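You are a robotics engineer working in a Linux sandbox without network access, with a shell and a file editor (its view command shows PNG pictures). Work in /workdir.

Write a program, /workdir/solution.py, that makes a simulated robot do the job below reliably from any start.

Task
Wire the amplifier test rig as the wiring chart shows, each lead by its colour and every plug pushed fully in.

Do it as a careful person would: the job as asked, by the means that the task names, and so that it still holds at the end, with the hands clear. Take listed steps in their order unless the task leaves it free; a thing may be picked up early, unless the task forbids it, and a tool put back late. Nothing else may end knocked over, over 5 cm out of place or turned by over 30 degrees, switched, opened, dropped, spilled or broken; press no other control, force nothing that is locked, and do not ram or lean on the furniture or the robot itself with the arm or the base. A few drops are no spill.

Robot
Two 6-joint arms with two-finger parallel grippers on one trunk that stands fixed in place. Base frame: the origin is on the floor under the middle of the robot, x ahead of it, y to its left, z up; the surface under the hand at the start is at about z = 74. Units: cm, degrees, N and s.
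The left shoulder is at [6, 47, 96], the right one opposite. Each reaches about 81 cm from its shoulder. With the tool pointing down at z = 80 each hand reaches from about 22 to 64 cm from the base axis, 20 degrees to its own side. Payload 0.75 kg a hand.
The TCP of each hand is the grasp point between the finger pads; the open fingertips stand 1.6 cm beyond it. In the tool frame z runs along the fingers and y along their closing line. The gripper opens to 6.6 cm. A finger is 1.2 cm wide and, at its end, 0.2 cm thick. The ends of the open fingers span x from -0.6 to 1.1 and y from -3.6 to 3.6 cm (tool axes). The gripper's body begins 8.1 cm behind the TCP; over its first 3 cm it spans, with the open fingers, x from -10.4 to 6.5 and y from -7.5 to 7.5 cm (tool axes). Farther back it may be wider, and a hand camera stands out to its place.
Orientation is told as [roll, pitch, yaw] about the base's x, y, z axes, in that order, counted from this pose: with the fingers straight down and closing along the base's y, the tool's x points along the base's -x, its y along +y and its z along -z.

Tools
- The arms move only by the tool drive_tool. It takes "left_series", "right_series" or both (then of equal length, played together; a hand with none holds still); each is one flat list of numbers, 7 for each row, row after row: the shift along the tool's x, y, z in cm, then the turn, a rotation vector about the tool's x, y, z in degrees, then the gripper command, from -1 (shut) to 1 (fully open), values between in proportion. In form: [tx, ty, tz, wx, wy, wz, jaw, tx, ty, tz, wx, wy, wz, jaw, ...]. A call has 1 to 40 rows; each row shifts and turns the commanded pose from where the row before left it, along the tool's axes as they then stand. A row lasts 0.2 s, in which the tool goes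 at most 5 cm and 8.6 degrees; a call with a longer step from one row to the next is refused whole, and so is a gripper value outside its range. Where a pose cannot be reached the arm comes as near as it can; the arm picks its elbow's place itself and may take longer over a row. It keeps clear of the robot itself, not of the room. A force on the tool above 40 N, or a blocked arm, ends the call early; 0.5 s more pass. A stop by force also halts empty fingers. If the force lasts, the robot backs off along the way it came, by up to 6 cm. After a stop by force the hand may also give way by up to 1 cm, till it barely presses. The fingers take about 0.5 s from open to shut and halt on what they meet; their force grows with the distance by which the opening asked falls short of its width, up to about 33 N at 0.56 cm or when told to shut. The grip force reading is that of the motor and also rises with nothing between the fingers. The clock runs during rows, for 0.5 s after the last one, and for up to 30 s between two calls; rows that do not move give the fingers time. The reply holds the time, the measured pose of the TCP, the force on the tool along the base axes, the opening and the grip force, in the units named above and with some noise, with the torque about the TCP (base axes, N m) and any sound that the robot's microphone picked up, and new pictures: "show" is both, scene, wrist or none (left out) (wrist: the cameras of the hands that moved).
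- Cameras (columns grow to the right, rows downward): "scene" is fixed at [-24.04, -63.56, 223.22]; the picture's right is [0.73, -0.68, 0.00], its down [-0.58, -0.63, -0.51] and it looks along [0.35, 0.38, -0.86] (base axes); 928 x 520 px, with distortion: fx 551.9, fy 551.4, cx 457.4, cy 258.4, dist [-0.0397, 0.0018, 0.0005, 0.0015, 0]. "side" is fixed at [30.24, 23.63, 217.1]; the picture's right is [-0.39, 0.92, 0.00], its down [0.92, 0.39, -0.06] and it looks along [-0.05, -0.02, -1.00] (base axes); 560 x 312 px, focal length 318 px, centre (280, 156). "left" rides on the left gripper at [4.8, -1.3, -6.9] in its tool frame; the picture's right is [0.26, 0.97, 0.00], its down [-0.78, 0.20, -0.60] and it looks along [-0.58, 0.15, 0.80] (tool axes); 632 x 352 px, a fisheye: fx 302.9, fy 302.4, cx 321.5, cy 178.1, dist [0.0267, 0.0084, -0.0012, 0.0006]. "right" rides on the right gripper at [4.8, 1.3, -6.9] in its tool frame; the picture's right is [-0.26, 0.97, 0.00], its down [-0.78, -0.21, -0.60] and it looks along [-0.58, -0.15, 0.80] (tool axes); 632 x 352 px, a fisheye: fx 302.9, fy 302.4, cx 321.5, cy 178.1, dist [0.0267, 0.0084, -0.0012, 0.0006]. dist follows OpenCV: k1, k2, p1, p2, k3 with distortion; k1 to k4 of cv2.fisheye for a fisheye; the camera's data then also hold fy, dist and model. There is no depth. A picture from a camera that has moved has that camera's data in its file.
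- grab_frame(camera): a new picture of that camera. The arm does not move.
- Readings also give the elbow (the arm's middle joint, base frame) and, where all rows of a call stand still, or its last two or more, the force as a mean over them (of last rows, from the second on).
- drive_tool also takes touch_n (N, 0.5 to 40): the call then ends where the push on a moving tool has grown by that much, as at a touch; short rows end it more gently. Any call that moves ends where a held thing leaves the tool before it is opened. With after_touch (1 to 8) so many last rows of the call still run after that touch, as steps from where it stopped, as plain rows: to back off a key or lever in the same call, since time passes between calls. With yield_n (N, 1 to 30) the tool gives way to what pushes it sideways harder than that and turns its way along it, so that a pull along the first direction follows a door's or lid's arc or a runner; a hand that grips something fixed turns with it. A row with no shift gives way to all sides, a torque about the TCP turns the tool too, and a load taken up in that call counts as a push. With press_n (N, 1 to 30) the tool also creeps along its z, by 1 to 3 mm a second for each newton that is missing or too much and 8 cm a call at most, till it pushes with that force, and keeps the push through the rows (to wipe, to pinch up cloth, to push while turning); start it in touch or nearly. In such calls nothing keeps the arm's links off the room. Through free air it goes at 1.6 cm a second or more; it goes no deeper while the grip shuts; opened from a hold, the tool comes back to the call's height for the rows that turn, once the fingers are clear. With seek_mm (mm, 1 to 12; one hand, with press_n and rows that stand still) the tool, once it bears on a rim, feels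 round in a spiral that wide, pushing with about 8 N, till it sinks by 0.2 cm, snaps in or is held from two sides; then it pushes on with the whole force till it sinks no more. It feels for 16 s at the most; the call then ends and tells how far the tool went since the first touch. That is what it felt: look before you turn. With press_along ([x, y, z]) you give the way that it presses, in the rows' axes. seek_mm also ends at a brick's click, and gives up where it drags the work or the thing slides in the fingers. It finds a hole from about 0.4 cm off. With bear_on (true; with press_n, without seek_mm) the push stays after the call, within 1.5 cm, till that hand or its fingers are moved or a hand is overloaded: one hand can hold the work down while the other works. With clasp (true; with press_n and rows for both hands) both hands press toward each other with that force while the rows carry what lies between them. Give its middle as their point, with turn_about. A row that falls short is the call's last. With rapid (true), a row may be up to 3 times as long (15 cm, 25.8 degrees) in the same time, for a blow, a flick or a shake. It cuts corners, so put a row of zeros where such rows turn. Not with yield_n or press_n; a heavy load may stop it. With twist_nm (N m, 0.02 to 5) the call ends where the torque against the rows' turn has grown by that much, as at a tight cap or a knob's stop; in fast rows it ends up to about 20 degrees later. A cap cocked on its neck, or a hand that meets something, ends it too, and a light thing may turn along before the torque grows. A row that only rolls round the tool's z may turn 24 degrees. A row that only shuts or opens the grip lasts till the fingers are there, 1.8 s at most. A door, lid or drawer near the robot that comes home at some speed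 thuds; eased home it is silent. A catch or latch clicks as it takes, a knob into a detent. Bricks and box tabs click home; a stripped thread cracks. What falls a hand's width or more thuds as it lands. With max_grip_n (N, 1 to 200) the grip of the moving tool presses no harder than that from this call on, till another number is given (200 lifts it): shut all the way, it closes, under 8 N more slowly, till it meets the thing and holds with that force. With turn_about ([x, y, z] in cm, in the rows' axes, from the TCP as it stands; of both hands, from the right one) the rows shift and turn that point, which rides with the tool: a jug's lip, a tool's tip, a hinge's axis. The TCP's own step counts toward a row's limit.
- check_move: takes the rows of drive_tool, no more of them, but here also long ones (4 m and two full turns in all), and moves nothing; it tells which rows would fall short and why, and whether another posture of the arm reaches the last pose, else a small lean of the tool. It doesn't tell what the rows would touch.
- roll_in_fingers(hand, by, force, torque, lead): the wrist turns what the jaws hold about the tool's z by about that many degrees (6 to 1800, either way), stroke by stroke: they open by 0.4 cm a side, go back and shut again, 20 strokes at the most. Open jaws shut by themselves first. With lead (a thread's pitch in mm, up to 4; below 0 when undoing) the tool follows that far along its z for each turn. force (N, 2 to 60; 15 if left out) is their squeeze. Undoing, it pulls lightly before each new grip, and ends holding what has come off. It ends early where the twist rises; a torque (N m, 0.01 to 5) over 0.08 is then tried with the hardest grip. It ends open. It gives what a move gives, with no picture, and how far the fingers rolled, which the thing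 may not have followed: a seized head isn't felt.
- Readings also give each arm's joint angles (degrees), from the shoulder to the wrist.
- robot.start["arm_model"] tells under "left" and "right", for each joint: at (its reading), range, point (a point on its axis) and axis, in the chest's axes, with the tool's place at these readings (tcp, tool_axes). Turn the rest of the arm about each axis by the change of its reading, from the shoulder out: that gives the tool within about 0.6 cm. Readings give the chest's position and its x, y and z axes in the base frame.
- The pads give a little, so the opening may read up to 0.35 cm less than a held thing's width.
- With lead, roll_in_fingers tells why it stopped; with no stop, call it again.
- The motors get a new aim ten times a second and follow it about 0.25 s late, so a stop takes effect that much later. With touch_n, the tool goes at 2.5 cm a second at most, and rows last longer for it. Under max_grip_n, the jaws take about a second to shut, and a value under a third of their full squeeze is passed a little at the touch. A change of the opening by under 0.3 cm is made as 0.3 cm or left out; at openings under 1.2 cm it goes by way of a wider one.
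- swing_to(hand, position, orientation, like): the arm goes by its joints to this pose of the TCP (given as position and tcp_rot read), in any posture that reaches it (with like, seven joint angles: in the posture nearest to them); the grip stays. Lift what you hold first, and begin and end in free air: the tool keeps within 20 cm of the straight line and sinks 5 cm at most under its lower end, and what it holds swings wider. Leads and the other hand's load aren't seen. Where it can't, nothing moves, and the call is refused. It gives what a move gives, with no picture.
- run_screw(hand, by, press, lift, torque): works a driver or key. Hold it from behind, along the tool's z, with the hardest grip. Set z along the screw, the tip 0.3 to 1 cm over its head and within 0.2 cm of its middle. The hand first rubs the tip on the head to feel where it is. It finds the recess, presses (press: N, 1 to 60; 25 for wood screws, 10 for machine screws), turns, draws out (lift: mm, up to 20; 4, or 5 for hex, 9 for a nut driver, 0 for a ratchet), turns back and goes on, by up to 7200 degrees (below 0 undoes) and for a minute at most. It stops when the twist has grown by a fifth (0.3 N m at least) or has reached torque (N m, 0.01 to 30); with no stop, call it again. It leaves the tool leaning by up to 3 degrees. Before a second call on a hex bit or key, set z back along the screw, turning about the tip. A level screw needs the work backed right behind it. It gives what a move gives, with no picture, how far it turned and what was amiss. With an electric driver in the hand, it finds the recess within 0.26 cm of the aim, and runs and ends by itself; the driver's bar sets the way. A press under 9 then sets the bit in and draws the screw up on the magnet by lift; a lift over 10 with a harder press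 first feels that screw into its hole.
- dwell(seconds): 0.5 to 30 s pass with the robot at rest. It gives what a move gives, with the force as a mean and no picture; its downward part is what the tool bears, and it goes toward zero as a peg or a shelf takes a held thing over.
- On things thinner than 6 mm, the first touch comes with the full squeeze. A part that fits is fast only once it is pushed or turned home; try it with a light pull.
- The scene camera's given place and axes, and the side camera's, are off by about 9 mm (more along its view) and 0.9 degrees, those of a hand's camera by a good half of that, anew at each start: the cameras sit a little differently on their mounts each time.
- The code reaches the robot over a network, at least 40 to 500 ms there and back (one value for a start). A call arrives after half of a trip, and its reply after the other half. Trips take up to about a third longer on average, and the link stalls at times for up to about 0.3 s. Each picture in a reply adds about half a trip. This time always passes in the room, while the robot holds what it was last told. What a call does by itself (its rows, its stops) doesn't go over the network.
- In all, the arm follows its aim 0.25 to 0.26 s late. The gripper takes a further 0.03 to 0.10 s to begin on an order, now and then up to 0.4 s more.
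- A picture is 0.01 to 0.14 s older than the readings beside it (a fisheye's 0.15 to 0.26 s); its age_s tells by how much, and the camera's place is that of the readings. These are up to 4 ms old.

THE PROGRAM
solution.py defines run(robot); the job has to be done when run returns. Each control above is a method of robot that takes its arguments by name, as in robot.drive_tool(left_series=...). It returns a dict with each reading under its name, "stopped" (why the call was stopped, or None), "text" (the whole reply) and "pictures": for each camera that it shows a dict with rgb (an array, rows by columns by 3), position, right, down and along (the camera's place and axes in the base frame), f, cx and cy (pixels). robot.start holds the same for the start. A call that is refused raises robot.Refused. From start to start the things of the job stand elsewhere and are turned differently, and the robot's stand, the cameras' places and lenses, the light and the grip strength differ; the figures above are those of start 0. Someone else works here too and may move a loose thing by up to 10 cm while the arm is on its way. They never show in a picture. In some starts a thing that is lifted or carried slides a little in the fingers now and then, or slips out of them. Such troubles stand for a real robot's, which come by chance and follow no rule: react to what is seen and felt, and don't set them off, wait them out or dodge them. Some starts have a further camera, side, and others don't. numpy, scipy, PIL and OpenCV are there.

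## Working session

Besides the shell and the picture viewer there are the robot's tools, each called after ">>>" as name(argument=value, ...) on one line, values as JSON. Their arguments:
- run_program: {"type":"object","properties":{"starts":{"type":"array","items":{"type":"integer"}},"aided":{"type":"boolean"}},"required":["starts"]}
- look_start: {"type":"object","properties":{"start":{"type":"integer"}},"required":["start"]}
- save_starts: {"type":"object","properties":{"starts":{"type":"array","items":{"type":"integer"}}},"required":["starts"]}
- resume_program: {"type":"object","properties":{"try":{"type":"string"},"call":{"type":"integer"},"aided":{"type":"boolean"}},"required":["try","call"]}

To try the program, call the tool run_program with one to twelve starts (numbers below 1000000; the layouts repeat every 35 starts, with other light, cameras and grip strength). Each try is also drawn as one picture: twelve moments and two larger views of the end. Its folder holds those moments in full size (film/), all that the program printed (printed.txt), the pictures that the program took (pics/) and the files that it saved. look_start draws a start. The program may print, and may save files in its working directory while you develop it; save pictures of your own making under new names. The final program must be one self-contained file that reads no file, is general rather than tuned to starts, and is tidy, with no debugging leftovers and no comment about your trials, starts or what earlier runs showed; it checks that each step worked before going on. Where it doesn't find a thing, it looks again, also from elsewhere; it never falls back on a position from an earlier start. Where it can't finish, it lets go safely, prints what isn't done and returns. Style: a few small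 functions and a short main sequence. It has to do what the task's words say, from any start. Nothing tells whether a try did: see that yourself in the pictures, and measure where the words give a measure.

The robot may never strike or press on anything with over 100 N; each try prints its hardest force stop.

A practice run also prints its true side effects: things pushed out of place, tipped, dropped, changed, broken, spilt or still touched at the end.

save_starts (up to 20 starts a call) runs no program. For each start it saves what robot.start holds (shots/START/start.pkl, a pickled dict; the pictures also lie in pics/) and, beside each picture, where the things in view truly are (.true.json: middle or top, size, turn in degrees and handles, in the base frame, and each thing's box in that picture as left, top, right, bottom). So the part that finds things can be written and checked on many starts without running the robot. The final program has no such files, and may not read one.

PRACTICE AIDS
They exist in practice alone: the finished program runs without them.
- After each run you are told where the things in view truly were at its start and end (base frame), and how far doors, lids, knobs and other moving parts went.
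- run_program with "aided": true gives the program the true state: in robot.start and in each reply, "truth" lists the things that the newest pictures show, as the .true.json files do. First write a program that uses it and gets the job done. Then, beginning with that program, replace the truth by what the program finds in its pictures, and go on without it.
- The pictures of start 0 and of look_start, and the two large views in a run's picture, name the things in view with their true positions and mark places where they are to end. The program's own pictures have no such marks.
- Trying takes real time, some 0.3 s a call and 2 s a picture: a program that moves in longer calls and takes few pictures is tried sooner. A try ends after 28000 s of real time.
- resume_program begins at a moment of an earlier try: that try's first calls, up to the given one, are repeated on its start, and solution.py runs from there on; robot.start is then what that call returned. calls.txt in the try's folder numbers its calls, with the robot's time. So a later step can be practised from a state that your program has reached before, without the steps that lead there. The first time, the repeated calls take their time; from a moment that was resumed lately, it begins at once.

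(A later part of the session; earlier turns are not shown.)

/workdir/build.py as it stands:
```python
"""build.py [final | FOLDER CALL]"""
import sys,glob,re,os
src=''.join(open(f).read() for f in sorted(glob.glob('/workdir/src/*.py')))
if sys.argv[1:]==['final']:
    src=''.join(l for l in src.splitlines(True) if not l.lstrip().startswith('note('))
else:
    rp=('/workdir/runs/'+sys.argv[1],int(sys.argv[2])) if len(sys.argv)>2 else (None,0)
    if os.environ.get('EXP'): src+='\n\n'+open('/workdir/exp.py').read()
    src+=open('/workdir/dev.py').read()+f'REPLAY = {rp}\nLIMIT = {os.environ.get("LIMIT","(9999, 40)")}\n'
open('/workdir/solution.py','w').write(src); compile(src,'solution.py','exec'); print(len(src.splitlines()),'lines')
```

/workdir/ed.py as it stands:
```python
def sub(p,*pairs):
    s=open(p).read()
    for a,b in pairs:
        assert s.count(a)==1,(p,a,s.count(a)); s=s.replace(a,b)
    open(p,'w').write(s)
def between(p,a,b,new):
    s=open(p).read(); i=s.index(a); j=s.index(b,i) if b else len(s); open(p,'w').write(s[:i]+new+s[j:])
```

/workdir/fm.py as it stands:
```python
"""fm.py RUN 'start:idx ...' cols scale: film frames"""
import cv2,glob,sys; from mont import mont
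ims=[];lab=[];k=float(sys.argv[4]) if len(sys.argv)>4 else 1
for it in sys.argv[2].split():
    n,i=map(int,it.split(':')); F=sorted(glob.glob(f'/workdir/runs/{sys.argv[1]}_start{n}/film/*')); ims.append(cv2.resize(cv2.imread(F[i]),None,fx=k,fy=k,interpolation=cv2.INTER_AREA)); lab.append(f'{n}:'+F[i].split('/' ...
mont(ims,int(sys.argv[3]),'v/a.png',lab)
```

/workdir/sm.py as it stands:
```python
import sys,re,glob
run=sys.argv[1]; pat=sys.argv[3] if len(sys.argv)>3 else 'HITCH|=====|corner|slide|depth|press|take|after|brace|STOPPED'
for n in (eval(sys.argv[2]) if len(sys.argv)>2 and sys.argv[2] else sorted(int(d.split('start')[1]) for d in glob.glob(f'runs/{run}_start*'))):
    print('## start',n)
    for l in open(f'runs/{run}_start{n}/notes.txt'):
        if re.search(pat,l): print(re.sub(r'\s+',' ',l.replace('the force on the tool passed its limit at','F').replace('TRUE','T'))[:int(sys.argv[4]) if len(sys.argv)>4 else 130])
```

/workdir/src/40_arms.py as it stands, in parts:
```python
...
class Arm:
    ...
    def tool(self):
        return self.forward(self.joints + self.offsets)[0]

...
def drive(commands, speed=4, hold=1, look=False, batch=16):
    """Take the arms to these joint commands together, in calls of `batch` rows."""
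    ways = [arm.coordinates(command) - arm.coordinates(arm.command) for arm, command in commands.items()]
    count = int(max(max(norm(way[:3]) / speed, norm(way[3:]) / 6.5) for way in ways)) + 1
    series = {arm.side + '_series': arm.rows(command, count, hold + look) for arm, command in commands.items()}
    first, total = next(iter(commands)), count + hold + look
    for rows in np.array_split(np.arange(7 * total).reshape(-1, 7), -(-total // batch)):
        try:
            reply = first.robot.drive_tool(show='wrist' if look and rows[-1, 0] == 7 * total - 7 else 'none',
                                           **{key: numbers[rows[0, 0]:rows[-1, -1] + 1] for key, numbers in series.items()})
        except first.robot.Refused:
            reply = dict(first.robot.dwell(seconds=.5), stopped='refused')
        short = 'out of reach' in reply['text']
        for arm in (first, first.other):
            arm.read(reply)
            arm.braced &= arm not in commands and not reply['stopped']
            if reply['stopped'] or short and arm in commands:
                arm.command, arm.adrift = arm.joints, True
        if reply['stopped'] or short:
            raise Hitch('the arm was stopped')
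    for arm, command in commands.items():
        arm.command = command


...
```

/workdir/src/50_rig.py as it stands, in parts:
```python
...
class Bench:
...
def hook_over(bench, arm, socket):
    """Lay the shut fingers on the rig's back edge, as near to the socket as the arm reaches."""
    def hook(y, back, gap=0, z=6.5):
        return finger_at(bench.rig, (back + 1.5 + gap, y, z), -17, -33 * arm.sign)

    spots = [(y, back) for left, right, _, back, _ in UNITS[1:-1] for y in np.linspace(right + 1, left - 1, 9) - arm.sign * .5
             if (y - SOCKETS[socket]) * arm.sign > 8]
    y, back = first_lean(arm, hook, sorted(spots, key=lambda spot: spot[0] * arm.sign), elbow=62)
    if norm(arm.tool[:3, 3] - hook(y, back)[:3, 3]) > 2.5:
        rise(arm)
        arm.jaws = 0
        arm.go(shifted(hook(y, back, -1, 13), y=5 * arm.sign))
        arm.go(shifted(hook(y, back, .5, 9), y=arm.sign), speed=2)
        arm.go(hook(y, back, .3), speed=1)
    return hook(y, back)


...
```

```bash
cd /workdir && python - <<'E'
from ed import *
sub('src/50_rig.py',("if norm(arm.tool[:3, 3] - hook(y, back)[:3, 3]) > 2.5:","if norm((arm.tool - hook(y, back))[:3, 3] * (1, .5, 1)) > 1.6:"))
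E
EXP=1 LIMIT="(420, 8)" python build.py
```

```text
1223 lines
```

>>> run_program(starts=[13,3,5,4,6,8,7,34,10,11], aided=true)

```text
start 13: the program ran to its end; ended at 376 s after 204 calls; force stops 1, the hardest at 40 N; side effects: none; picture: runs/041_start13/film.png
truly, at the start (base frame, cm): patch lead middle [40.4, 61.4, 74.2]; banana plug middle [36.1, 50.9, 74.6], turned 167.0 degrees; banana plug middle [39.8, 50.1, 74.6], turned 167.0 degrees; patch lead middle [22.6, 66.8, 74.2]; banana plug middle [25.0, 55.7, 74.6], turned -158.0 degrees; banana plug middle [28.6, 57.1, 74.6], turned -158.0 degrees; patch lead middle [46.4, 70.1, 74.2]; banana plug middle [44.7, 58.8, 74.6], turned -179.0 degrees; banana plug middle [48.5, 58.9, 74.6], turned -179.0 degrees; patch lead middle [30.3, -74.1, 74.2]; jack plug middle [27.9, -63.9, 74.6], turned 18.0 degrees; jack plug middle [31.5, -62.7, 74.6], turned 18.0 degrees; patch lead middle [33.0, -80.1, 74.4]; banana plug middle [33.1, -69.5, 74.6], turned -9.0 degrees; banana plug middle [36.9, -70.2, 74.6], turned -9.0 degrees; patch lead middle [36.3, -74.5, 74.2]
truly, at the end (base frame, cm): patch lead middle [40.4, 61.4, 74.2]; banana plug middle [36.1, 50.9, 74.6], turned 167.0 degrees; banana plug middle [39.8, 50.1, 74.6], turned 167.0 degrees; patch lead middle [40.0, 7.8, 76.3]; banana plug middle [50.3, 11.4, 78.3], turned -90.0 degrees; banana plug middle [50.3, 4.1, 78.3], turned -91.0 degrees; patch lead middle [46.4, 70.1, 74.2]; banana plug middle [44.7, 58.8, 74.6], turned -179.0 degrees; banana plug middle [48.5, 58.9, 74.6], turned -179.0 degrees; patch lead middle [41.5, -11.9, 76.3]; jack plug middle [50.0, -19.7, 78.3], turned -91.0 degrees; jack plug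 middle [50.1, -3.8, 78.3], turned -90.0 degrees; patch lead middle [33.0, -80.1, 74.4]; banana plug middle [33.1, -69.5, 74.6], turned -11.0 degrees; banana plug middle [36.9, -70.2, 74.6], turned -9.0 degrees; patch lead middle [36.3, -74.5, 74.2]
calls 204 sim 375.5 real 2355

start 3: the program ran to its end; ended at 313 s after 180 calls; force stops 0; side effects: none; picture: runs/041_start3/film.png
truly, at the start (base frame, cm): patch lead middle [37.4, 67.5, 74.2]; banana plug middle [34.5, 55.9, 74.6], turned 170.0 degrees; banana plug middle [38.5, 56.9, 74.6], turned 171.0 degrees; patch lead middle [23.3, 70.5, 74.2]; banana plug middle [25.9, 59.4, 74.6], turned -157.0 degrees; banana plug middle [29.4, 60.9, 74.6], turned -157.0 degrees; patch lead middle [43.4, 69.6, 74.2]; banana plug middle [41.9, 58.6, 74.6], turned -178.0 degrees; banana plug middle [45.1, 58.0, 74.6], turned -179.0 degrees; patch lead middle [24.5, -72.8, 74.2]; jack plug middle [25.9, -61.6, 74.6], turned -16.0 degrees; jack plug middle [29.5, -62.7, 74.6], turned -16.0 degrees; patch lead middle [32.8, -77.5, 74.2]; banana plug middle [33.6, -66.1, 74.6], turned -14.0 degrees; banana plug middle [37.3, -67.0, 74.6], turned -14.0 degrees; patch lead middle [40.9, -78.2, 74.2]
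truly, at the end (base frame, cm): patch lead middle [37.4, 67.5, 74.2]; banana plug middle [34.5, 55.9, 74.6], turned 169.0 degrees; banana plug middle [38.5, 56.9, 74.6], turned 171.0 degrees; patch lead middle [39.9, 7.4, 76.3]; banana plug middle [50.2, 11.1, 78.3], turned -90.0 degrees; banana plug middle [50.2, 3.7, 78.3], turned -91.0 degrees; patch lead middle [43.4, 69.6, 74.2]; banana plug middle [41.9, 58.6, 74.6], turned -178.0 degrees; banana plug middle [45.1, 58.0, 74.6], turned -179.0 degrees; patch lead middle [41.3, -12.0, 76.4]; jack plug middle [49.9, -20.1, 78.3], turned -91.0 degrees; jack plug middle [50.0, -4.1, 78.3], turned -90.0 degrees; patch lead middle [32.8, -77.5, 74.2]; banana plug middle [33.6, -66.1, 74.6], turned -13.0 degrees; banana plug middle [37.3, -67.0, 74.6], turned -14.0 degrees; patch lead middle [40.9, -78.2, 74.2]
calls 180 sim 313.4 real 2166

start 5: the program ran to its end; ended at 385 s after 199 calls; force stops 0; side effects: none; picture: runs/041_start5/film.png
truly, at the start (base frame, cm): patch lead middle [32.9, 61.8, 74.2]; banana plug middle [35.6, 50.7, 74.6], turned -157.0 degrees; banana plug middle [39.1, 52.2, 74.6], turned -157.0 degrees; patch lead middle [22.5, 60.1, 74.2]; banana plug middle [25.4, 49.1, 74.6], turned -156.0 degrees; banana plug middle [28.9, 50.7, 74.6], turned -156.0 degrees; patch lead middle [46.6, 69.9, 74.2]; banana plug middle [41.0, 60.0, 74.6], turned 160.0 degrees; banana plug middle [44.6, 58.7, 74.6], turned 160.0 degrees; patch lead middle [25.5, -80.0, 74.3]; jack plug middle [26.7, -69.3, 74.6], turned -16.0 degrees; jack plug middle [30.3, -70.4, 74.6], turned -16.0 degrees; patch lead middle [33.4, -74.4, 74.2]; banana plug middle [34.1, -63.0, 74.6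], turned -13.0 degrees; banana plug middle [37.8, -63.9, 74.6], turned -13.0 degrees; patch lead middle [43.5, -76.3, 74.2]
truly, at the end (base frame, cm): patch lead middle [32.9, 61.8, 74.2]; banana plug middle [35.6, 50.7, 74.6], turned -157.0 degrees; banana plug middle [39.1, 52.2, 74.6], turned -157.0 degrees; patch lead middle [40.0, 7.9, 76.3]; banana plug middle [50.2, 11.5, 78.3], turned -90.0 degrees; banana plug middle [50.2, 4.1, 78.3], turned -91.0 degrees; patch lead middle [46.6, 69.9, 74.2]; banana plug middle [41.0, 60.0, 74.6], turned 160.0 degrees; banana plug middle [44.6, 58.7, 74.6], turned 160.0 degrees; patch lead middle [41.7, -12.2, 77.2]; jack plug middle [49.9, -19.7, 78.3], turned -91.0 degrees; jack plug middle [50.0, -3.7, 78.3], turned -90.0 degrees; patch lead middle [33.4, -74.4, 74.2]; banana plug middle [34.1, -63.0, 74.6], turned -13.0 degrees; banana plug middle [37.8, -63.9, 74.6], turned -13.0 degrees; patch lead middle [43.5, -76.3, 74.2]
calls 199 sim 385.3 real 2424

start 4: the program ran to its end; ended at 327 s after 184 calls; force stops 0; side effects: none; picture: runs/041_start4/film.png
truly, at the start (base frame, cm): patch lead middle [38.5, 68.9, 74.2]; banana plug middle [31.1, 60.3, 74.6], turned 149.0 degrees; banana plug middle [34.4, 58.3, 74.6], turned 149.0 degrees; patch lead middle [26.9, 80.2, 74.2]; banana plug middle [24.9, 69.0, 74.6], turned 180.0 degrees; banana plug middle [28.7, 69.0, 74.6], turned 180.0 degrees; patch lead middle [43.9, 83.7, 74.2]; banana plug middle [40.3, 72.8, 74.6], turned 169.0 degrees; banana plug middle [44.0, 72.5, 74.6], turned 171.0 degrees; patch lead middle [25.5, -61.7, 74.2]; jack plug middle [26.5, -50.5, 74.6], turned -15.0 degrees; jack plug middle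 [30.2, -51.4, 74.6], turned -15.0 degrees; patch lead middle [35.7, -61.7, 74.2]; banana plug middle [34.3, -50.4, 74.6], turned -3.0 degrees; banana plug middle [38.1, -50.6, 74.6], turned -3.0 degrees; patch lead middle [44.4, -68.3, 74.2]
truly, at the end (base frame, cm): patch lead middle [38.5, 68.8, 74.2]; banana plug middle [31.0, 60.2, 74.6], turned 148.0 degrees; banana plug middle [34.4, 58.3, 74.6], turned 149.0 degrees; patch lead middle [39.8, 17.9, 76.3]; banana plug middle [50.1, 21.6, 78.3], turned -90.0 degrees; banana plug middle [50.1, 14.2, 78.3], turned -90.0 degrees; patch lead middle [43.9, 83.7, 74.2]; banana plug middle [40.3, 72.8, 74.6], turned 169.0 degrees; banana plug middle [44.0, 72.5, 74.6], turned 171.0 degrees; patch lead middle [41.2, -1.5, 76.3]; jack plug middle [49.8, -9.6, 78.3], turned -91.0 degrees; jack plug middle [49.9, 6.3, 78.3], turned -89.0 degrees; patch lead middle [35.7, -61.7, 74.2]; banana plug middle [34.3, -50.4, 74.6], turned -3.0 degrees; banana plug middle [38.1, -50.6, 74.6], turned -3.0 degrees; patch lead middle [44.4, -68.3, 74.2]
calls 184 sim 326.9 real 2231

start 6: the program ran to its end; ended at 337 s after 387 calls; force stops 0; side effects: rig is still touched; picture: runs/041_start6/film.png
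truly, at the start (base frame, cm): patch lead middle [23.0, 62.9, 74.6]; banana plug middle [27.5, 52.8, 74.6], turned -149.0 degrees; banana plug middle [30.7, 54.8, 74.6], turned -149.0 degrees; patch lead middle [28.1, 71.1, 74.2]; banana plug middle [21.1, 62.1, 74.6], turned 152.0 degrees; banana plug middle [24.5, 60.3, 74.6], turned 152.0 degrees; patch lead middle [40.7, 72.9, 74.2]; banana plug middle [34.8, 63.2, 74.6], turned 158.0 degrees; banana plug middle [38.3, 61.8, 74.6], turned 158.0 degrees; patch lead middle [21.6, -74.7, 74.2]; jack plug middle [21.2, -65.3, 74.6], turned 9.0 degrees; jack plug middle [24.9, -64.7, 74.6], turned 9.0 degrees; patch lead middle [28.9, -72.9, 74.2]; banana plug middle [29.3, -61.6, 74.6], turned -12.0 degrees; banana plug middle [33.0, -62.3, 74.6], turned -12.0 degrees; patch lead middle [39.1, -70.2, 74.2]
truly, at the end (base frame, cm): patch lead middle [31.3, 58.6, 74.6]; banana plug middle [28.2, 46.4, 74.6], turned 164.0 degrees; banana plug middle [33.1, 49.1, 74.6], turned 168.0 degrees; patch lead middle [26.2, 14.5, 76.7]; banana plug middle [36.4, 9.1, 78.3], turned -90.0 degrees; banana plug middle [36.4, 16.5, 78.3], turned -90.0 degrees; patch lead middle [40.7, 72.9, 74.2]; banana plug middle [34.8, 63.2, 74.6], turned 158.0 degrees; banana plug middle [38.3, 61.8, 74.6], turned 158.0 degrees; patch lead middle [26.6, -23.2, 75.3]; jack plug middle [19.0, -38.3, 74.6], turned 180.0 degrees; jack plug middle [36.3, -14.7, 78.3], turned -90.0 degrees; patch lead middle [28.9, -72.9, 74.2]; banana plug middle [29.3, -61.5, 74.6], turned -12.0 degrees; banana plug middle [33.0, -62.3, 74.6], turned -12.0 degrees; patch lead middle [39.1, -70.2, 74.2]
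calls 388 sim 337.3 real 1684

start 8: the program ran to its end; ended at 423 s after 421 calls; force stops 1, the hardest at 40 N; side effects: rig is still touched; picture: runs/041_start8/film.png
truly, at the start (base frame, cm): patch lead middle [32.8, 65.0, 74.2]; banana plug middle [25.0, 56.8, 74.6], turned 146.0 degrees; banana plug middle [28.1, 54.7, 74.6], turned 146.0 degrees; patch lead middle [26.5, 75.7, 74.2]; banana plug middle [20.3, 66.1, 74.6], turned 157.0 degrees; banana plug middle [23.8, 64.7, 74.6], turned 157.0 degrees; patch lead middle [37.9, 79.9, 74.2]; banana plug middle [35.2, 68.8, 74.6], turned 176.0 degrees; banana plug middle [39.0, 68.5, 74.6], turned 176.0 degrees; patch lead middle [23.5, -66.0, 74.2]; jack plug middle [20.6, -55.2, 74.6], turned 5.0 degrees; jack plug middle [24.4, -54.8, 74.6], turned 5.0 degrees; patch lead middle [30.3, -67.6, 74.2]; banana plug middle [28.4, -56.4, 74.6], turned 0.0 degrees; banana plug middle [32.2, -56.4, 74.6], turned 0.0 degrees; patch lead middle [38.4, -74.6, 74.2]
truly, at the end (base frame, cm): patch lead middle [32.8, 65.0, 74.2]; banana plug middle [24.9, 56.8, 74.6], turned 146.0 degrees; banana plug middle [28.1, 54.7, 74.6], turned 146.0 degrees; patch lead middle [25.2, 11.2, 76.5]; banana plug middle [35.0, 9.2, 78.3], turned -90.0 degrees; banana plug middle [35.0, 16.5, 78.3], turned -90.0 degrees; patch lead middle [37.9, 79.9, 74.2]; banana plug middle [35.2, 68.8, 74.6], turned 176.0 degrees; banana plug middle [39.0, 68.5, 74.6], turned 176.0 degrees; patch lead middle [25.7, -27.5, 75.3]; jack plug middle [19.6, -44.8, 74.6], turned 178.0 degrees; jack plug middle [35.1, -14.7, 78.3], turned -89.0 degrees; patch lead middle [30.3, -67.6, 74.2]; banana plug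 middle [28.4, -56.4, 74.6], turned 0.0 degrees; patch lead middle [38.4, -74.6, 74.2]; amplifier test rig middle [41.4, 2.6, 78.8], turned -90.0 degrees
calls 422 sim 414.6 real 2264

start 7: the program ran to its end; ended at 393 s after 262 calls; force stops 1, the hardest at 40 N; side effects: none; picture: runs/041_start7/film.png
truly, at the start (base frame, cm): patch lead middle [27.5, 55.3, 74.2]; banana plug middle [24.8, 44.2, 74.6], turned 180.0 degrees; banana plug middle [28.6, 44.2, 74.6], turned 180.0 degrees; patch lead middle [17.3, 69.9, 74.1]; banana plug middle [20.4, 59.0, 74.6], turned -154.0 degrees; banana plug middle [23.9, 60.6, 74.6], turned -154.0 degrees; patch lead middle [46.0, 62.7, 74.2]; banana plug middle [38.1, 54.5, 74.6], turned 145.0 degrees; banana plug middle [41.2, 52.3, 74.6], turned 145.0 degrees; patch lead middle [22.6, -79.5, 74.2]; jack plug middle [21.4, -68.3, 74.6], turned -4.0 degrees; jack plug middle [25.2, -68.5, 74.6], turned -4.0 degrees; patch lead middle [30.8, -78.3, 74.2]; banana plug middle [29.4, -67.0, 74.6], turned -3.0 degrees; banana plug middle [33.2, -67.1, 74.6], turned -3.0 degrees; patch lead middle [38.5, -81.3, 74.2]
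truly, at the end (base frame, cm): patch lead middle [27.4, 54.8, 74.2]; banana plug middle [25.1, 43.2, 74.6], turned 180.0 degrees; banana plug middle [28.6, 44.2, 74.6], turned 180.0 degrees; patch lead middle [35.2, 1.7, 77.3]; banana plug middle [45.2, -1.0, 78.3], turned 90.0 degrees; banana plug middle [45.3, 6.4, 78.3], turned -90.0 degrees; patch lead middle [46.0, 62.7, 74.2]; banana plug middle [38.1, 54.5, 74.6], turned 145.0 degrees; banana plug middle [41.2, 52.3, 74.6], turned 145.0 degrees; patch lead middle [37.5, -15.6, 76.2]; jack plug middle [45.1, -8.8, 78.3], turned -90.0 degrees; jack plug middle [44.8, -24.8, 78.3], turned -91.0 degrees; patch lead middle [30.8, -78.3, 74.2]; banana plug middle [29.4, -67.0, 74.6], turned -3.0 degrees; banana plug middle [33.2, -67.1, 74.6], turned -3.0 degrees; patch lead middle [38.5, -81.3, 74.2]
calls 262 sim 392.8 real 2299

start 34: the program ran to its end; ended at 421 s after 259 calls; force stops 1, the hardest at 43 N; side effects: rig is still touched; picture: runs/041_start34/film.png
truly, at the start (base frame, cm): patch lead middle [37.9, 65.3, 74.4]; banana plug middle [32.3, 55.6, 74.6], turned 158.0 degrees; banana plug middle [35.8, 54.2, 74.6], turned 158.0 degrees; patch lead middle [24.0, 82.4, 74.2]; banana plug middle [21.8, 71.2, 74.6], turned 179.0 degrees; banana plug middle [25.6, 71.2, 74.6], turned 179.0 degrees; patch lead middle [32.4, 78.4, 74.2]; banana plug middle [33.5, 67.1, 74.6], turned -165.0 degrees; banana plug middle [37.2, 68.1, 74.6], turned -165.0 degrees; patch lead middle [16.8, -73.7, 74.2]; jack plug middle [15.1, -62.5, 74.6], turned -10.0 degrees; jack plug middle [18.8, -63.1, 74.6], turned -10.0 degrees; patch lead middle [26.9, -66.8, 74.2]; banana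 plug middle [22.8, -56.1, 74.6], turned 11.0 degrees; banana plug middle [26.6, -55.4, 74.6], turned 11.0 degrees; patch lead middle [37.2, -70.5, 74.2]
truly, at the end (base frame, cm): patch lead middle [37.9, 65.3, 74.4]; banana plug middle [32.3, 55.6, 74.6], turned 158.0 degrees; banana plug middle [35.8, 54.2, 74.6], turned 158.0 degrees; patch lead middle [27.1, 28.3, 75.3]; banana plug middle [16.6, 43.1, 74.6], turned 37.0 degrees; banana plug middle [35.7, 15.7, 78.3], turned -90.0 degrees; patch lead middle [32.4, 78.4, 74.2]; banana plug middle [33.5, 67.1, 74.6], turned -165.0 degrees; banana plug middle [37.2, 68.1, 74.6], turned -165.0 degrees; patch lead middle [27.0, -28.7, 75.3]; jack plug middle [20.5, -46.2, 74.6], turned 170.0 degrees; jack plug middle [35.6, -15.5, 78.3], turned -90.0 degrees; patch lead middle [26.9, -66.8, 74.2]; banana plug middle [22.8, -56.1, 74.6], turned 11.0 degrees; patch lead middle [37.2, -70.5, 74.2]; amplifier test rig middle [42.0, 1.7, 78.8], turned -90.0 degrees
Not done: the yellow lead is not fully in DC +
calls 260 sim 420.9 real 1723

start 10: the program ran to its end; ended at 419 s after 221 calls; force stops 0; side effects: none; picture: runs/041_start10/film.png
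truly, at the start (base frame, cm): patch lead middle [49.3, 62.9, 74.4]; banana plug middle [41.4, 54.8, 74.6], turned 145.0 degrees; banana plug middle [44.5, 52.6, 74.6], turned 145.0 degrees; patch lead middle [25.1, 63.3, 74.2]; banana plug middle [27.4, 52.2, 74.6], turned -159.0 degrees; banana plug middle [30.9, 53.6, 74.6], turned -159.0 degrees; patch lead middle [39.8, 79.9, 74.2]; banana plug middle [39.6, 68.5, 74.6], turned -172.0 degrees; banana plug middle [43.4, 69.1, 74.6], turned -172.0 degrees; patch lead middle [26.1, -71.0, 74.2]; jack plug middle [26.1, -59.7, 74.6], turned -10.0 degrees; jack plug middle [29.9, -60.4, 74.6], turned -10.0 degrees; patch lead middle [36.8, -71.7, 74.2]; banana plug middle [34.3, -60.6, 74.6], turned 3.0 degrees; banana plug middle [38.1, -60.4, 74.6], turned 3.0 degrees; patch lead middle [43.5, -71.3, 74.2]
truly, at the end (base frame, cm): patch lead middle [49.3, 62.9, 74.4]; banana plug middle [41.4, 54.8, 74.6], turned 145.0 degrees; banana plug middle [44.5, 52.6, 74.6], turned 145.0 degrees; patch lead middle [40.0, 16.9, 75.5]; banana plug middle [50.3, 16.6, 78.3], turned -90.0 degrees; banana plug middle [37.8, 12.1, 74.7], turned -162.0 degrees; patch lead middle [39.8, 79.9, 74.2]; banana plug middle [39.6, 68.5, 74.6], turned -172.0 degrees; banana plug middle [43.4, 69.1, 74.6], turned -172.0 degrees; patch lead middle [41.4, -6.5, 76.3]; jack plug middle [50.1, -14.6, 78.3], turned -91.0 degrees; jack plug middle [50.1, 1.4, 78.3], turned -90.0 degrees; patch lead middle [36.8, -71.7, 74.2]; banana plug middle [34.3, -60.6, 74.6], turned 3.0 degrees; banana plug middle [38.1, -60.4, 74.6], turned 3.0 degrees; patch lead middle [43.5, -71.3, 74.2]
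Not done: the yellow lead is not fully in DC +
calls 221 sim 418.9 real 2532

start 11: the program ran to its end; ended at 346 s after 220 calls; force stops 0; side effects: none; picture: runs/041_start11/film.png
truly, at the start (base frame, cm): patch lead middle [43.0, 65.9, 74.2]; banana plug middle [37.2, 56.1, 74.6], turned 159.0 degrees; banana plug middle [40.8, 54.8, 74.6], turned 159.0 degrees; patch lead middle [17.8, 75.7, 74.2]; banana plug middle [22.3, 65.3, 74.6], turned -147.0 degrees; banana plug middle [25.5, 67.3, 74.6], turned -147.0 degrees; patch lead middle [46.1, 76.5, 74.3]; banana plug middle [39.9, 67.0, 74.6], turned 157.0 degrees; banana plug middle [43.4, 65.4, 74.6], turned 157.0 degrees; patch lead middle [25.1, -69.8, 74.3]; jack plug middle [21.4, -59.2, 74.6], turned 10.0 degrees; jack plug middle [25.1, -58.6, 74.6], turned 9.0 degrees; patch lead middle [27.6, -68.4, 74.4]; banana plug middle [29.0, -56.1, 74.6], turned -15.0 degrees; banana plug middle [33.3, -59.6, 74.6], turned -12.0 degrees; patch lead middle [38.5, -71.3, 74.2]
truly, at the end (base frame, cm): patch lead middle [43.0, 65.9, 74.2]; banana plug middle [37.2, 56.1, 74.6], turned 159.0 degrees; banana plug middle [40.8, 54.8, 74.6], turned 159.0 degrees; patch lead middle [35.3, 13.1, 76.2]; banana plug middle [45.2, 9.1, 78.3], turned -90.0 degrees; banana plug middle [45.3, 16.5, 78.3], turned -90.0 degrees; patch lead middle [46.1, 76.5, 74.3]; banana plug middle [39.9, 67.0, 74.6], turned 157.0 degrees; banana plug middle [43.4, 65.4, 74.6], turned 157.0 degrees; patch lead middle [38.5, -5.8, 77.3]; jack plug middle [45.1, 1.3, 78.3], turned -90.0 degrees; jack plug middle [45.1, -14.7, 78.3], turned -90.0 degrees; patch lead middle [22.7, -55.7, 74.3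]; banana plug middle [24.1, -41.4, 74.6], turned -15.0 degrees; banana plug middle [36.4, -57.0, 74.6], turned -76.0 degrees; patch lead middle [38.5, -71.3, 74.2]
calls 220 sim 345.9 real 2118
```

```bash
cd /workdir; python sm.py 041 "[13,3,5,4,7,11,10]" 'HITCH|=====|behind|STOPPED|press.*True' 96 | sed 's/the arm was stopped//; s/(the readings.*//; s/ 74.55//; s/ T d.*//; s/@ //'
```

```text
## start 13
27 t67 ===== yellow COM [24.22 57.1] -67.84
57 t112 press 40 True [ 0.65 -0. 0.02] F [-24. 2. 3.] [16. 5. 16.] [12.16 3.57 7.05] 
70 t135 ===== yellow DC + [26.32 34.71] 78.28
78 t148 STOPPED stopped in row 1 (left hand): F 40 N 
78 t148 HITCH  connect>fetch>take>set_jaws>drive 
81 t154 ===== yellow DC + [31.16 30.06] 57.22
105 t194 press 24 True [0.37 0.02 0.02] F [-15. -3. 4.] [12. 3. 7.] [11.82 -3. 6.44] 
118 t220 ===== green OUT [ 28.38 -65.59] 108.12
145 t266 press 40 True [ 0.59 -0.02 0.01] F [-27. -7. -1.] [ 22. -11. 15.] [11.63 3.02 6.2 ] 
157 t288 ===== green IN [ 29.63 -40.01] -49.63
183 t332 press 24 True [ 0.47 -0.01 -0.03] F [-15. 2. 4.] [16. -5. 14.] [11.94 6.99 5.36] 
## start 3
27 t63 ===== yellow COM [25.76 60.95] -67.71
52 t100 press 30 True [ 0.53 0.01 -0.05] F [-22. 2. 4.] [15. 5. 15.] [11.98 3.72 7.14] 
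64 t121 ===== yellow DC + [26.83 34.63] 76.81
87 t157 press 30 True [ 0.5 0.01 -0.05] F [-26. 8. 4.] [15. 4. 12.] [11.93 -3.05 6.32] 
100 t180 ===== green OUT [ 24.53 -63.42] 73.21
124 t218 press 30 True [ 0.55 -0.03 0.03] F [-19. -2. 1.] [14. -4. 17.] [11.81 3.15 6.01] 
136 t237 ===== green IN [ 27.58 -43.14] -73.31
159 t274 press 30 True [ 0.53 -0.08 -0.02] F [-22. -2. 3.] [13. -1. 14.] [11.9 7.09 5.63] 
## start 5
27 t69 ===== yellow COM [24.24 51.03] -65.39
52 t112 press 30 True [0.52 0.05 0.02] F [-17. -3. 3.] [15. 5. 16.] [12.16 1.17 6.92] 
65 t136 ===== yellow DC + [26.4 35.43] 79.82
99 t198 behind 0.65 [-1.99 -0.1 0.05] [39.96 -2.22] -0.41 
101 t202 press 27 True [ 0.42 0.09 -0.04] F [-16. -6. 5.] [15. 4. 13.] [11.85 -2.93 6.18] 
114 t227 ===== green OUT [ 26.68 -70.74] 73.35
139 t272 press 35 True [ 0.54 0.03 -0.02] F [-25. -1. 4.] [15. -9. 7.] [11.72 3.17 6.01] 
151 t294 ===== green IN [ 30.25 -42.14] -71.92
178 t342 press 30 True [ 0.54 -0.01 -0.01] F [-23. -3. 3.] [15. -5. 12.] [11.67 7.46 5.76] 
## start 4
27 t64 ===== yellow COM [26.48 70.63] -91.08
53 t105 press 40 True [ 1.18 -0.06 0.17] F [-20. 0. -2.] [16. 5. 15.] [11.83 -7.61 6.13] 
60 t116 ===== yellow DC + [28.62 44.72] 76.91
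91 t165 press 30 True [ 0.52 -0.03 -0.07] F [-20. 1. 3.] [15. 3. 14.] [11.69 -7.49 6.12] 
104 t188 ===== green OUT [ 26.19 -51.85] 74.72
127 t226 press 24 True [ 0.39 -0.04 -0.01] F [-14. 1. 0.] [13. -2. 18.] [12.33 -5.48 6.73] 
139 t246 ===== green IN [ 28.97 -32.59] -72.19
163 t286 press 35 True [0.49 0. 0.01] F [-19. 6. 3.] [16. -4. 14.] [12.04 7.02 5.55] 
## start 7
26 t60 ===== yellow COM [22.84 61.93] -64.75
54 t97 press 30 True [0.52 0.05 0.01] F [-21. -1. 4.] [12. 4. 17.] [11.2 6.01 6.64] 
66 t117 ===== yellow DC + [20.73 34.96] 95.82
106 t163 ===== yellow DC + [30.07 28.83] 7.89
128 t194 press 24 True [ 0.39 0.03 -0.02] F [-14. -2. 1.] [13. 3. 14.] [11.7 -3.27 6.14] 
140 t216 ===== green OUT [ 24.61 -70.47] 87.12
164 t252 press 30 True [ 0.41 -0.04 -0.01] F [-23. -4. 1.] [16. -7. 12.] [11.58 5.04 6.21] 
171 t262 ===== green IN [ 20.84 -54.47] -98.19
210 t308 ===== green IN [ 25.74 -49.66] -19.40
233 t341 press 30 True [ 0.56 -0.04 -0.03] F [-19. 2. 4.] [15. -5. 14.] [11.69 7.29 5.97] 
246 t366 STOPPED stopped in row 8 (right hand): F 40 N 
246 t366 HITCH  slide_rig>shove>move>drive 
250 t370 HITCH the rig is not in sight slide_rig>locate_rig>sight_rig 
## start 11
26 t60 ===== yellow COM [23.98 68.8] -56.97
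52 t98 press 40 True [0.82 0.05 0.11] F [-27. 5. 1.] [14. 2. 16.] [11.82 -1.52 6.15] 
59 t109 ===== yellow DC + [21.8 45.19] 92.77
86 t145 press 30 True [0.47 0.03 0.03] F [-18. -2. 3.] [14. 2. 16.] [11.8 -1.55 6.15] 
100 t168 ===== green OUT [ 25.26 -59.96] 98.52
129 t208 press 35 True [ 0.52 -0.08 0.02] F [-24. -3. 0.] [16. -7. 15.] [12.48 -3.47 6.8 ] 
141 t228 ===== green IN [ 22.26 -46.26] -100.58
150 t234 HITCH the green plug is not where it was seen connect>fetch>look_closely 
153 t240 ===== green IN [ 22.25 -46.27] -100.72
197 t304 behind 0.00 [-2.01 0.18 0.16] [37.53 2.19] 0.48 
201 t311 press 40 True [ 0.51 -0.01 0.12] F [-25. -3. 3.] [15. -3. 12.] [11.99 7.19 5.67] 
## start 10
27 t68 ===== yellow COM [27.45 53.83] -68.70
53 t112 press 40 True [ 0.71 -0.06 -0. ] F [-23. 2. -1.] [13. 3. 15.] [11.78 -2.95 6.18] 
59 t124 ===== yellow DC + [27.92 42.93] -101.12
102 t197 behind 0.00 [-2.16 -0.14 -0.1 ] [40.45 2.77] -0.88 
109 t210 behind 0.00 [-1.83 -0.08 0. ] [40.44 2.75] -0.83 
116 t223 behind 0.00 [-1.91 0.05 -0.05] [40.45 2.71] -0.75 
123 t236 behind 0.00 [-1.94 0.19 -0.09] [40.47 2.68] -0.73 
137 t263 ===== green OUT [ 26.38 -61.32] 79.63
161 t306 press 30 True [ 0.5 -0.01 -0.01] F [-23. -4. -0.] [11. -2. 18.] [12.09 -0.81 5.87] 
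174 t329 ===== green IN [ 27.23 -37.73] -78.46
201 t377 press 30 True [ 0.52 0. -0.04] F [-29. -13. 2.] [13. -3. 15.] [11.9 7.45 5.51] 
```

```bash
cd /workdir && python sm.py 041 "[6,8,34]" 'HITCH|=====|behind|STOPPED|press.*True|close' 96 | sed 's/the arm was stopped//; s/(the readings.*//; s/ 74.55//; s/ T d.*//; s/@ //; s/moved.*//' | awk '/##/{n=0} n++<20'; for n in 13 3 5 4 6 8 7 34 10 11; do sort -k2 -n -r runs/041_start$n/times.txt | head -1; done | tr '\n' ';'
```

```text
## start 6
26 t60 ===== yellow COM [25.51 61.69] -117.70
30 t67 close yellow (0, -15, 0) [25.24 61.68] -118.10 
62 t117 behind 0.48 [-1.98 -0.02 -0.07] [38.28 2.63] -0.36 
65 t121 press 34 True [0.36 0.12 0.08] F [-27. 5. 2.] [13. 1. 17.] [12.03 -1.43 6.27] 
72 t133 ===== yellow DC + [27.4 48.88] 93.70
76 t139 close yellow (0, -15, 0) [27.27 49.06] 93.95 
99 t174 press 45 True [ 1.07 -0.03 -0.03] F [-28. 6. 3.] [16. 3. 17.] [12.04 -1.49 6.24] 
112 t197 ===== green OUT [ 25.67 -66.13] 98.86
116 t203 close green (0, -15, 0) [ 25.62 -66.05] 98.40 
139 t238 press 40 True [ 0.57 0. -0.05] F [-23. -0. -1.] [12. -6. 11.] [11.69 -3.68 6.8 ] 
152 t260 ===== green IN [ 19.36 -36.59] -90.81
182 t260 HITCH a place is out of reach connect>fetch>look_closely>choose_grip>first_lean 
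184 t268 ===== green IN [ 19.38 -36.56] -90.03
214 t268 HITCH a place is out of reach connect>fetch>look_closely>choose_grip>first_lean 
216 t276 ===== green IN [ 19.31 -37.77] 88.29
246 t276 HITCH a place is out of reach connect>fetch>look_closely>choose_grip>first_lean 
249 t288 HITCH no loose green plug was found connect>fetch 
259 t305 ===== green IN [ 19.32 -36.55] -90.89
289 t305 HITCH a place is out of reach connect>fetch>look_closely>choose_grip>first_lean 
## start 8
25 t62 STOPPED stopped in row 6 (right hand): F 40 N 
25 t62 HITCH  connect>brace>bear>drive 
28 t66 ===== yellow COM [25.22 66.41] -112.71
32 t74 close yellow (0, -15, 0) [25.16 66.44] -113.20 
55 t113 press 40 True [1.88 0.31 0.09] F [-18. 3. -7.] [ 6. -1. 1.] [12.21 -1.26 6.9 ] 
77 t153 ===== yellow DC + [21.38 45.33] 97.88
100 t165 close yellow (5, 0, 35) [21.35 45.37] 98.11 
123 t208 ===== yellow DC + [27.98 38.32] -10.14
126 t212 close yellow (0, -2, 0) [27.94 38.43] -10.75 
145 t242 press 24 True [ 0.29 0. -0.02] F [-18. 3. 4.] [10. -1. 17.] [11.83 -3.12 6.29] 
157 t266 ===== green OUT [ 25.65 -56.21] 95.96
164 t273 close green (0, -15, 10) [ 25.56 -56.09] 94.72 
185 t309 press 30 True [0.43 0.03 0.02] F [-21. -4. 2.] [16. -6. 15.] [11.81 -6.09 6.97] 
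198 t332 ===== green IN [ 20.74 -42.86] -92.21
227 t332 HITCH a place is out of reach connect>fetch>look_closely>choose_grip>first_lean 
228 t341 ===== green IN [ 20.75 -42.88] -92.21
257 t341 HITCH a place is out of reach connect>fetch>look_closely>choose_grip>first_lean 
257 t341 ===== green IN [ 20.75 -42.87] -92.22
286 t341 HITCH a place is out of reach connect>fetch>look_closely>choose_grip>first_lean 
## start 34
26 t61 ===== yellow COM [25.61 72.85] -91.30
29 t67 close yellow (0, -15, 0) [25.6 72.73] -91.14 
53 t104 press 40 True [0.79 0.08 0.02] F [-26. 5. 0.] [13. 2. 18.] [12.04 -1.52 6.36] 
59 t115 ===== yellow DC + [22.41 45.22] 89.56
66 t121 close yellow (0, -15, 20) [22.32 45.32] 90.52 
71 t127 STOPPED stopped in row 1 (left hand): F 43 N 
71 t127 HITCH  connect>fetch>take>set_jaws>drive 
82 t151 HITCH no loose yellow plug was found connect>fetch 
100 t187 HITCH no loose yellow plug was found connect>fetch 
117 t221 HITCH no loose yellow plug was found connect>fetch 
134 t256 HITCH no loose yellow plug was found connect>fetch 
151 t290 HITCH no loose yellow plug was found connect>fetch 
160 t309 ===== green OUT [ 18.43 -64.81] 80.00
177 t317 close green (0, -15, 35) [ 18.34 -64.56] 80.23 
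199 t353 ===== green OUT [ 28.89 -35.81] 78.84
202 t358 close green (0, -15, 0) [ 28.85 -35.77] 78.18 
224 t390 press 35 True [ 0.41 -0.03 -0.01] F [-25. -5. 2.] [14. -3. 19.] [11.95 -3.98 7.11] 
236 t411 ===== green IN [ 20.64 -44.54] -100.38
259 t421 close green (5, 0, -35) [ 20.39 -44.63] -100.60 
16 132.3 2.2 0;16 118.0 2.0 0;16 124.6 2.4 0;175 111.4 2.2 0;16 114.7 2.2 0;16 105.7 2.0 0;246 115.9 2.2 0;16 105.5 2.3 0;17 110.9 1.9 0;213 128.9 2.2 0;
```

```bash
cd /workdir && ls && wc -l src/*
```

```text
a1.pkl
a1.py
a2.pkl
a2.py
a3.py
a4.py
a5.pkl
a5.py
a6.npy
a6.py
a7.py
b1.py
b2.py
b3.pkl
b3.py
b4.py
b5.py
b6.pkl
b6.py
ba.pkl
ba.py
base.py
build.py
c1.pkl
c1.py
c2.py
c3.pkl
c3.py
cal.pkl
cal.py
cal2.pkl
cam.py
d1.py
dev.py
e1.py
e2.py
e3.py
e4.py
e5.py
e6.py
ed.py
exp.py
exp_order.py
fm.py
h1.py
h2.py
h3.py
h4.py
h5.py
h6.py
harvest.py
held
hv2.py
k1.py
k2.py
k3.py
kin.py
lg.py
lib.py
mont.py
mounts.pkl
pics
pv.py
q1.py
q2.py
q3.py
q4.npy
q4.py
q5.py
queue.txt
r1.py
replay.py
runs
shots
show.py
sm.py
solution.py
src
src_old3
src_old4
src_old5
st.py
start0
states
t1.py
t10.py
t11.py
t2.py
t3.py
t4.py
t5.py
t6.py
t7.py
t8.py
t9.py
trk.py
v
views
w1.py
w2.py
w3.py
w4.py
xb.py
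xq.py
z1.py
z2.py
z3.py
zoom.py
   95 src/10_geometry.py
  181 src/20_edges.py
  143 src/30_plugs.py
  206 src/40_arms.py
  203 src/50_rig.py
  308 src/60_leads.py
   12 src/90_main.py
 1148 total
```

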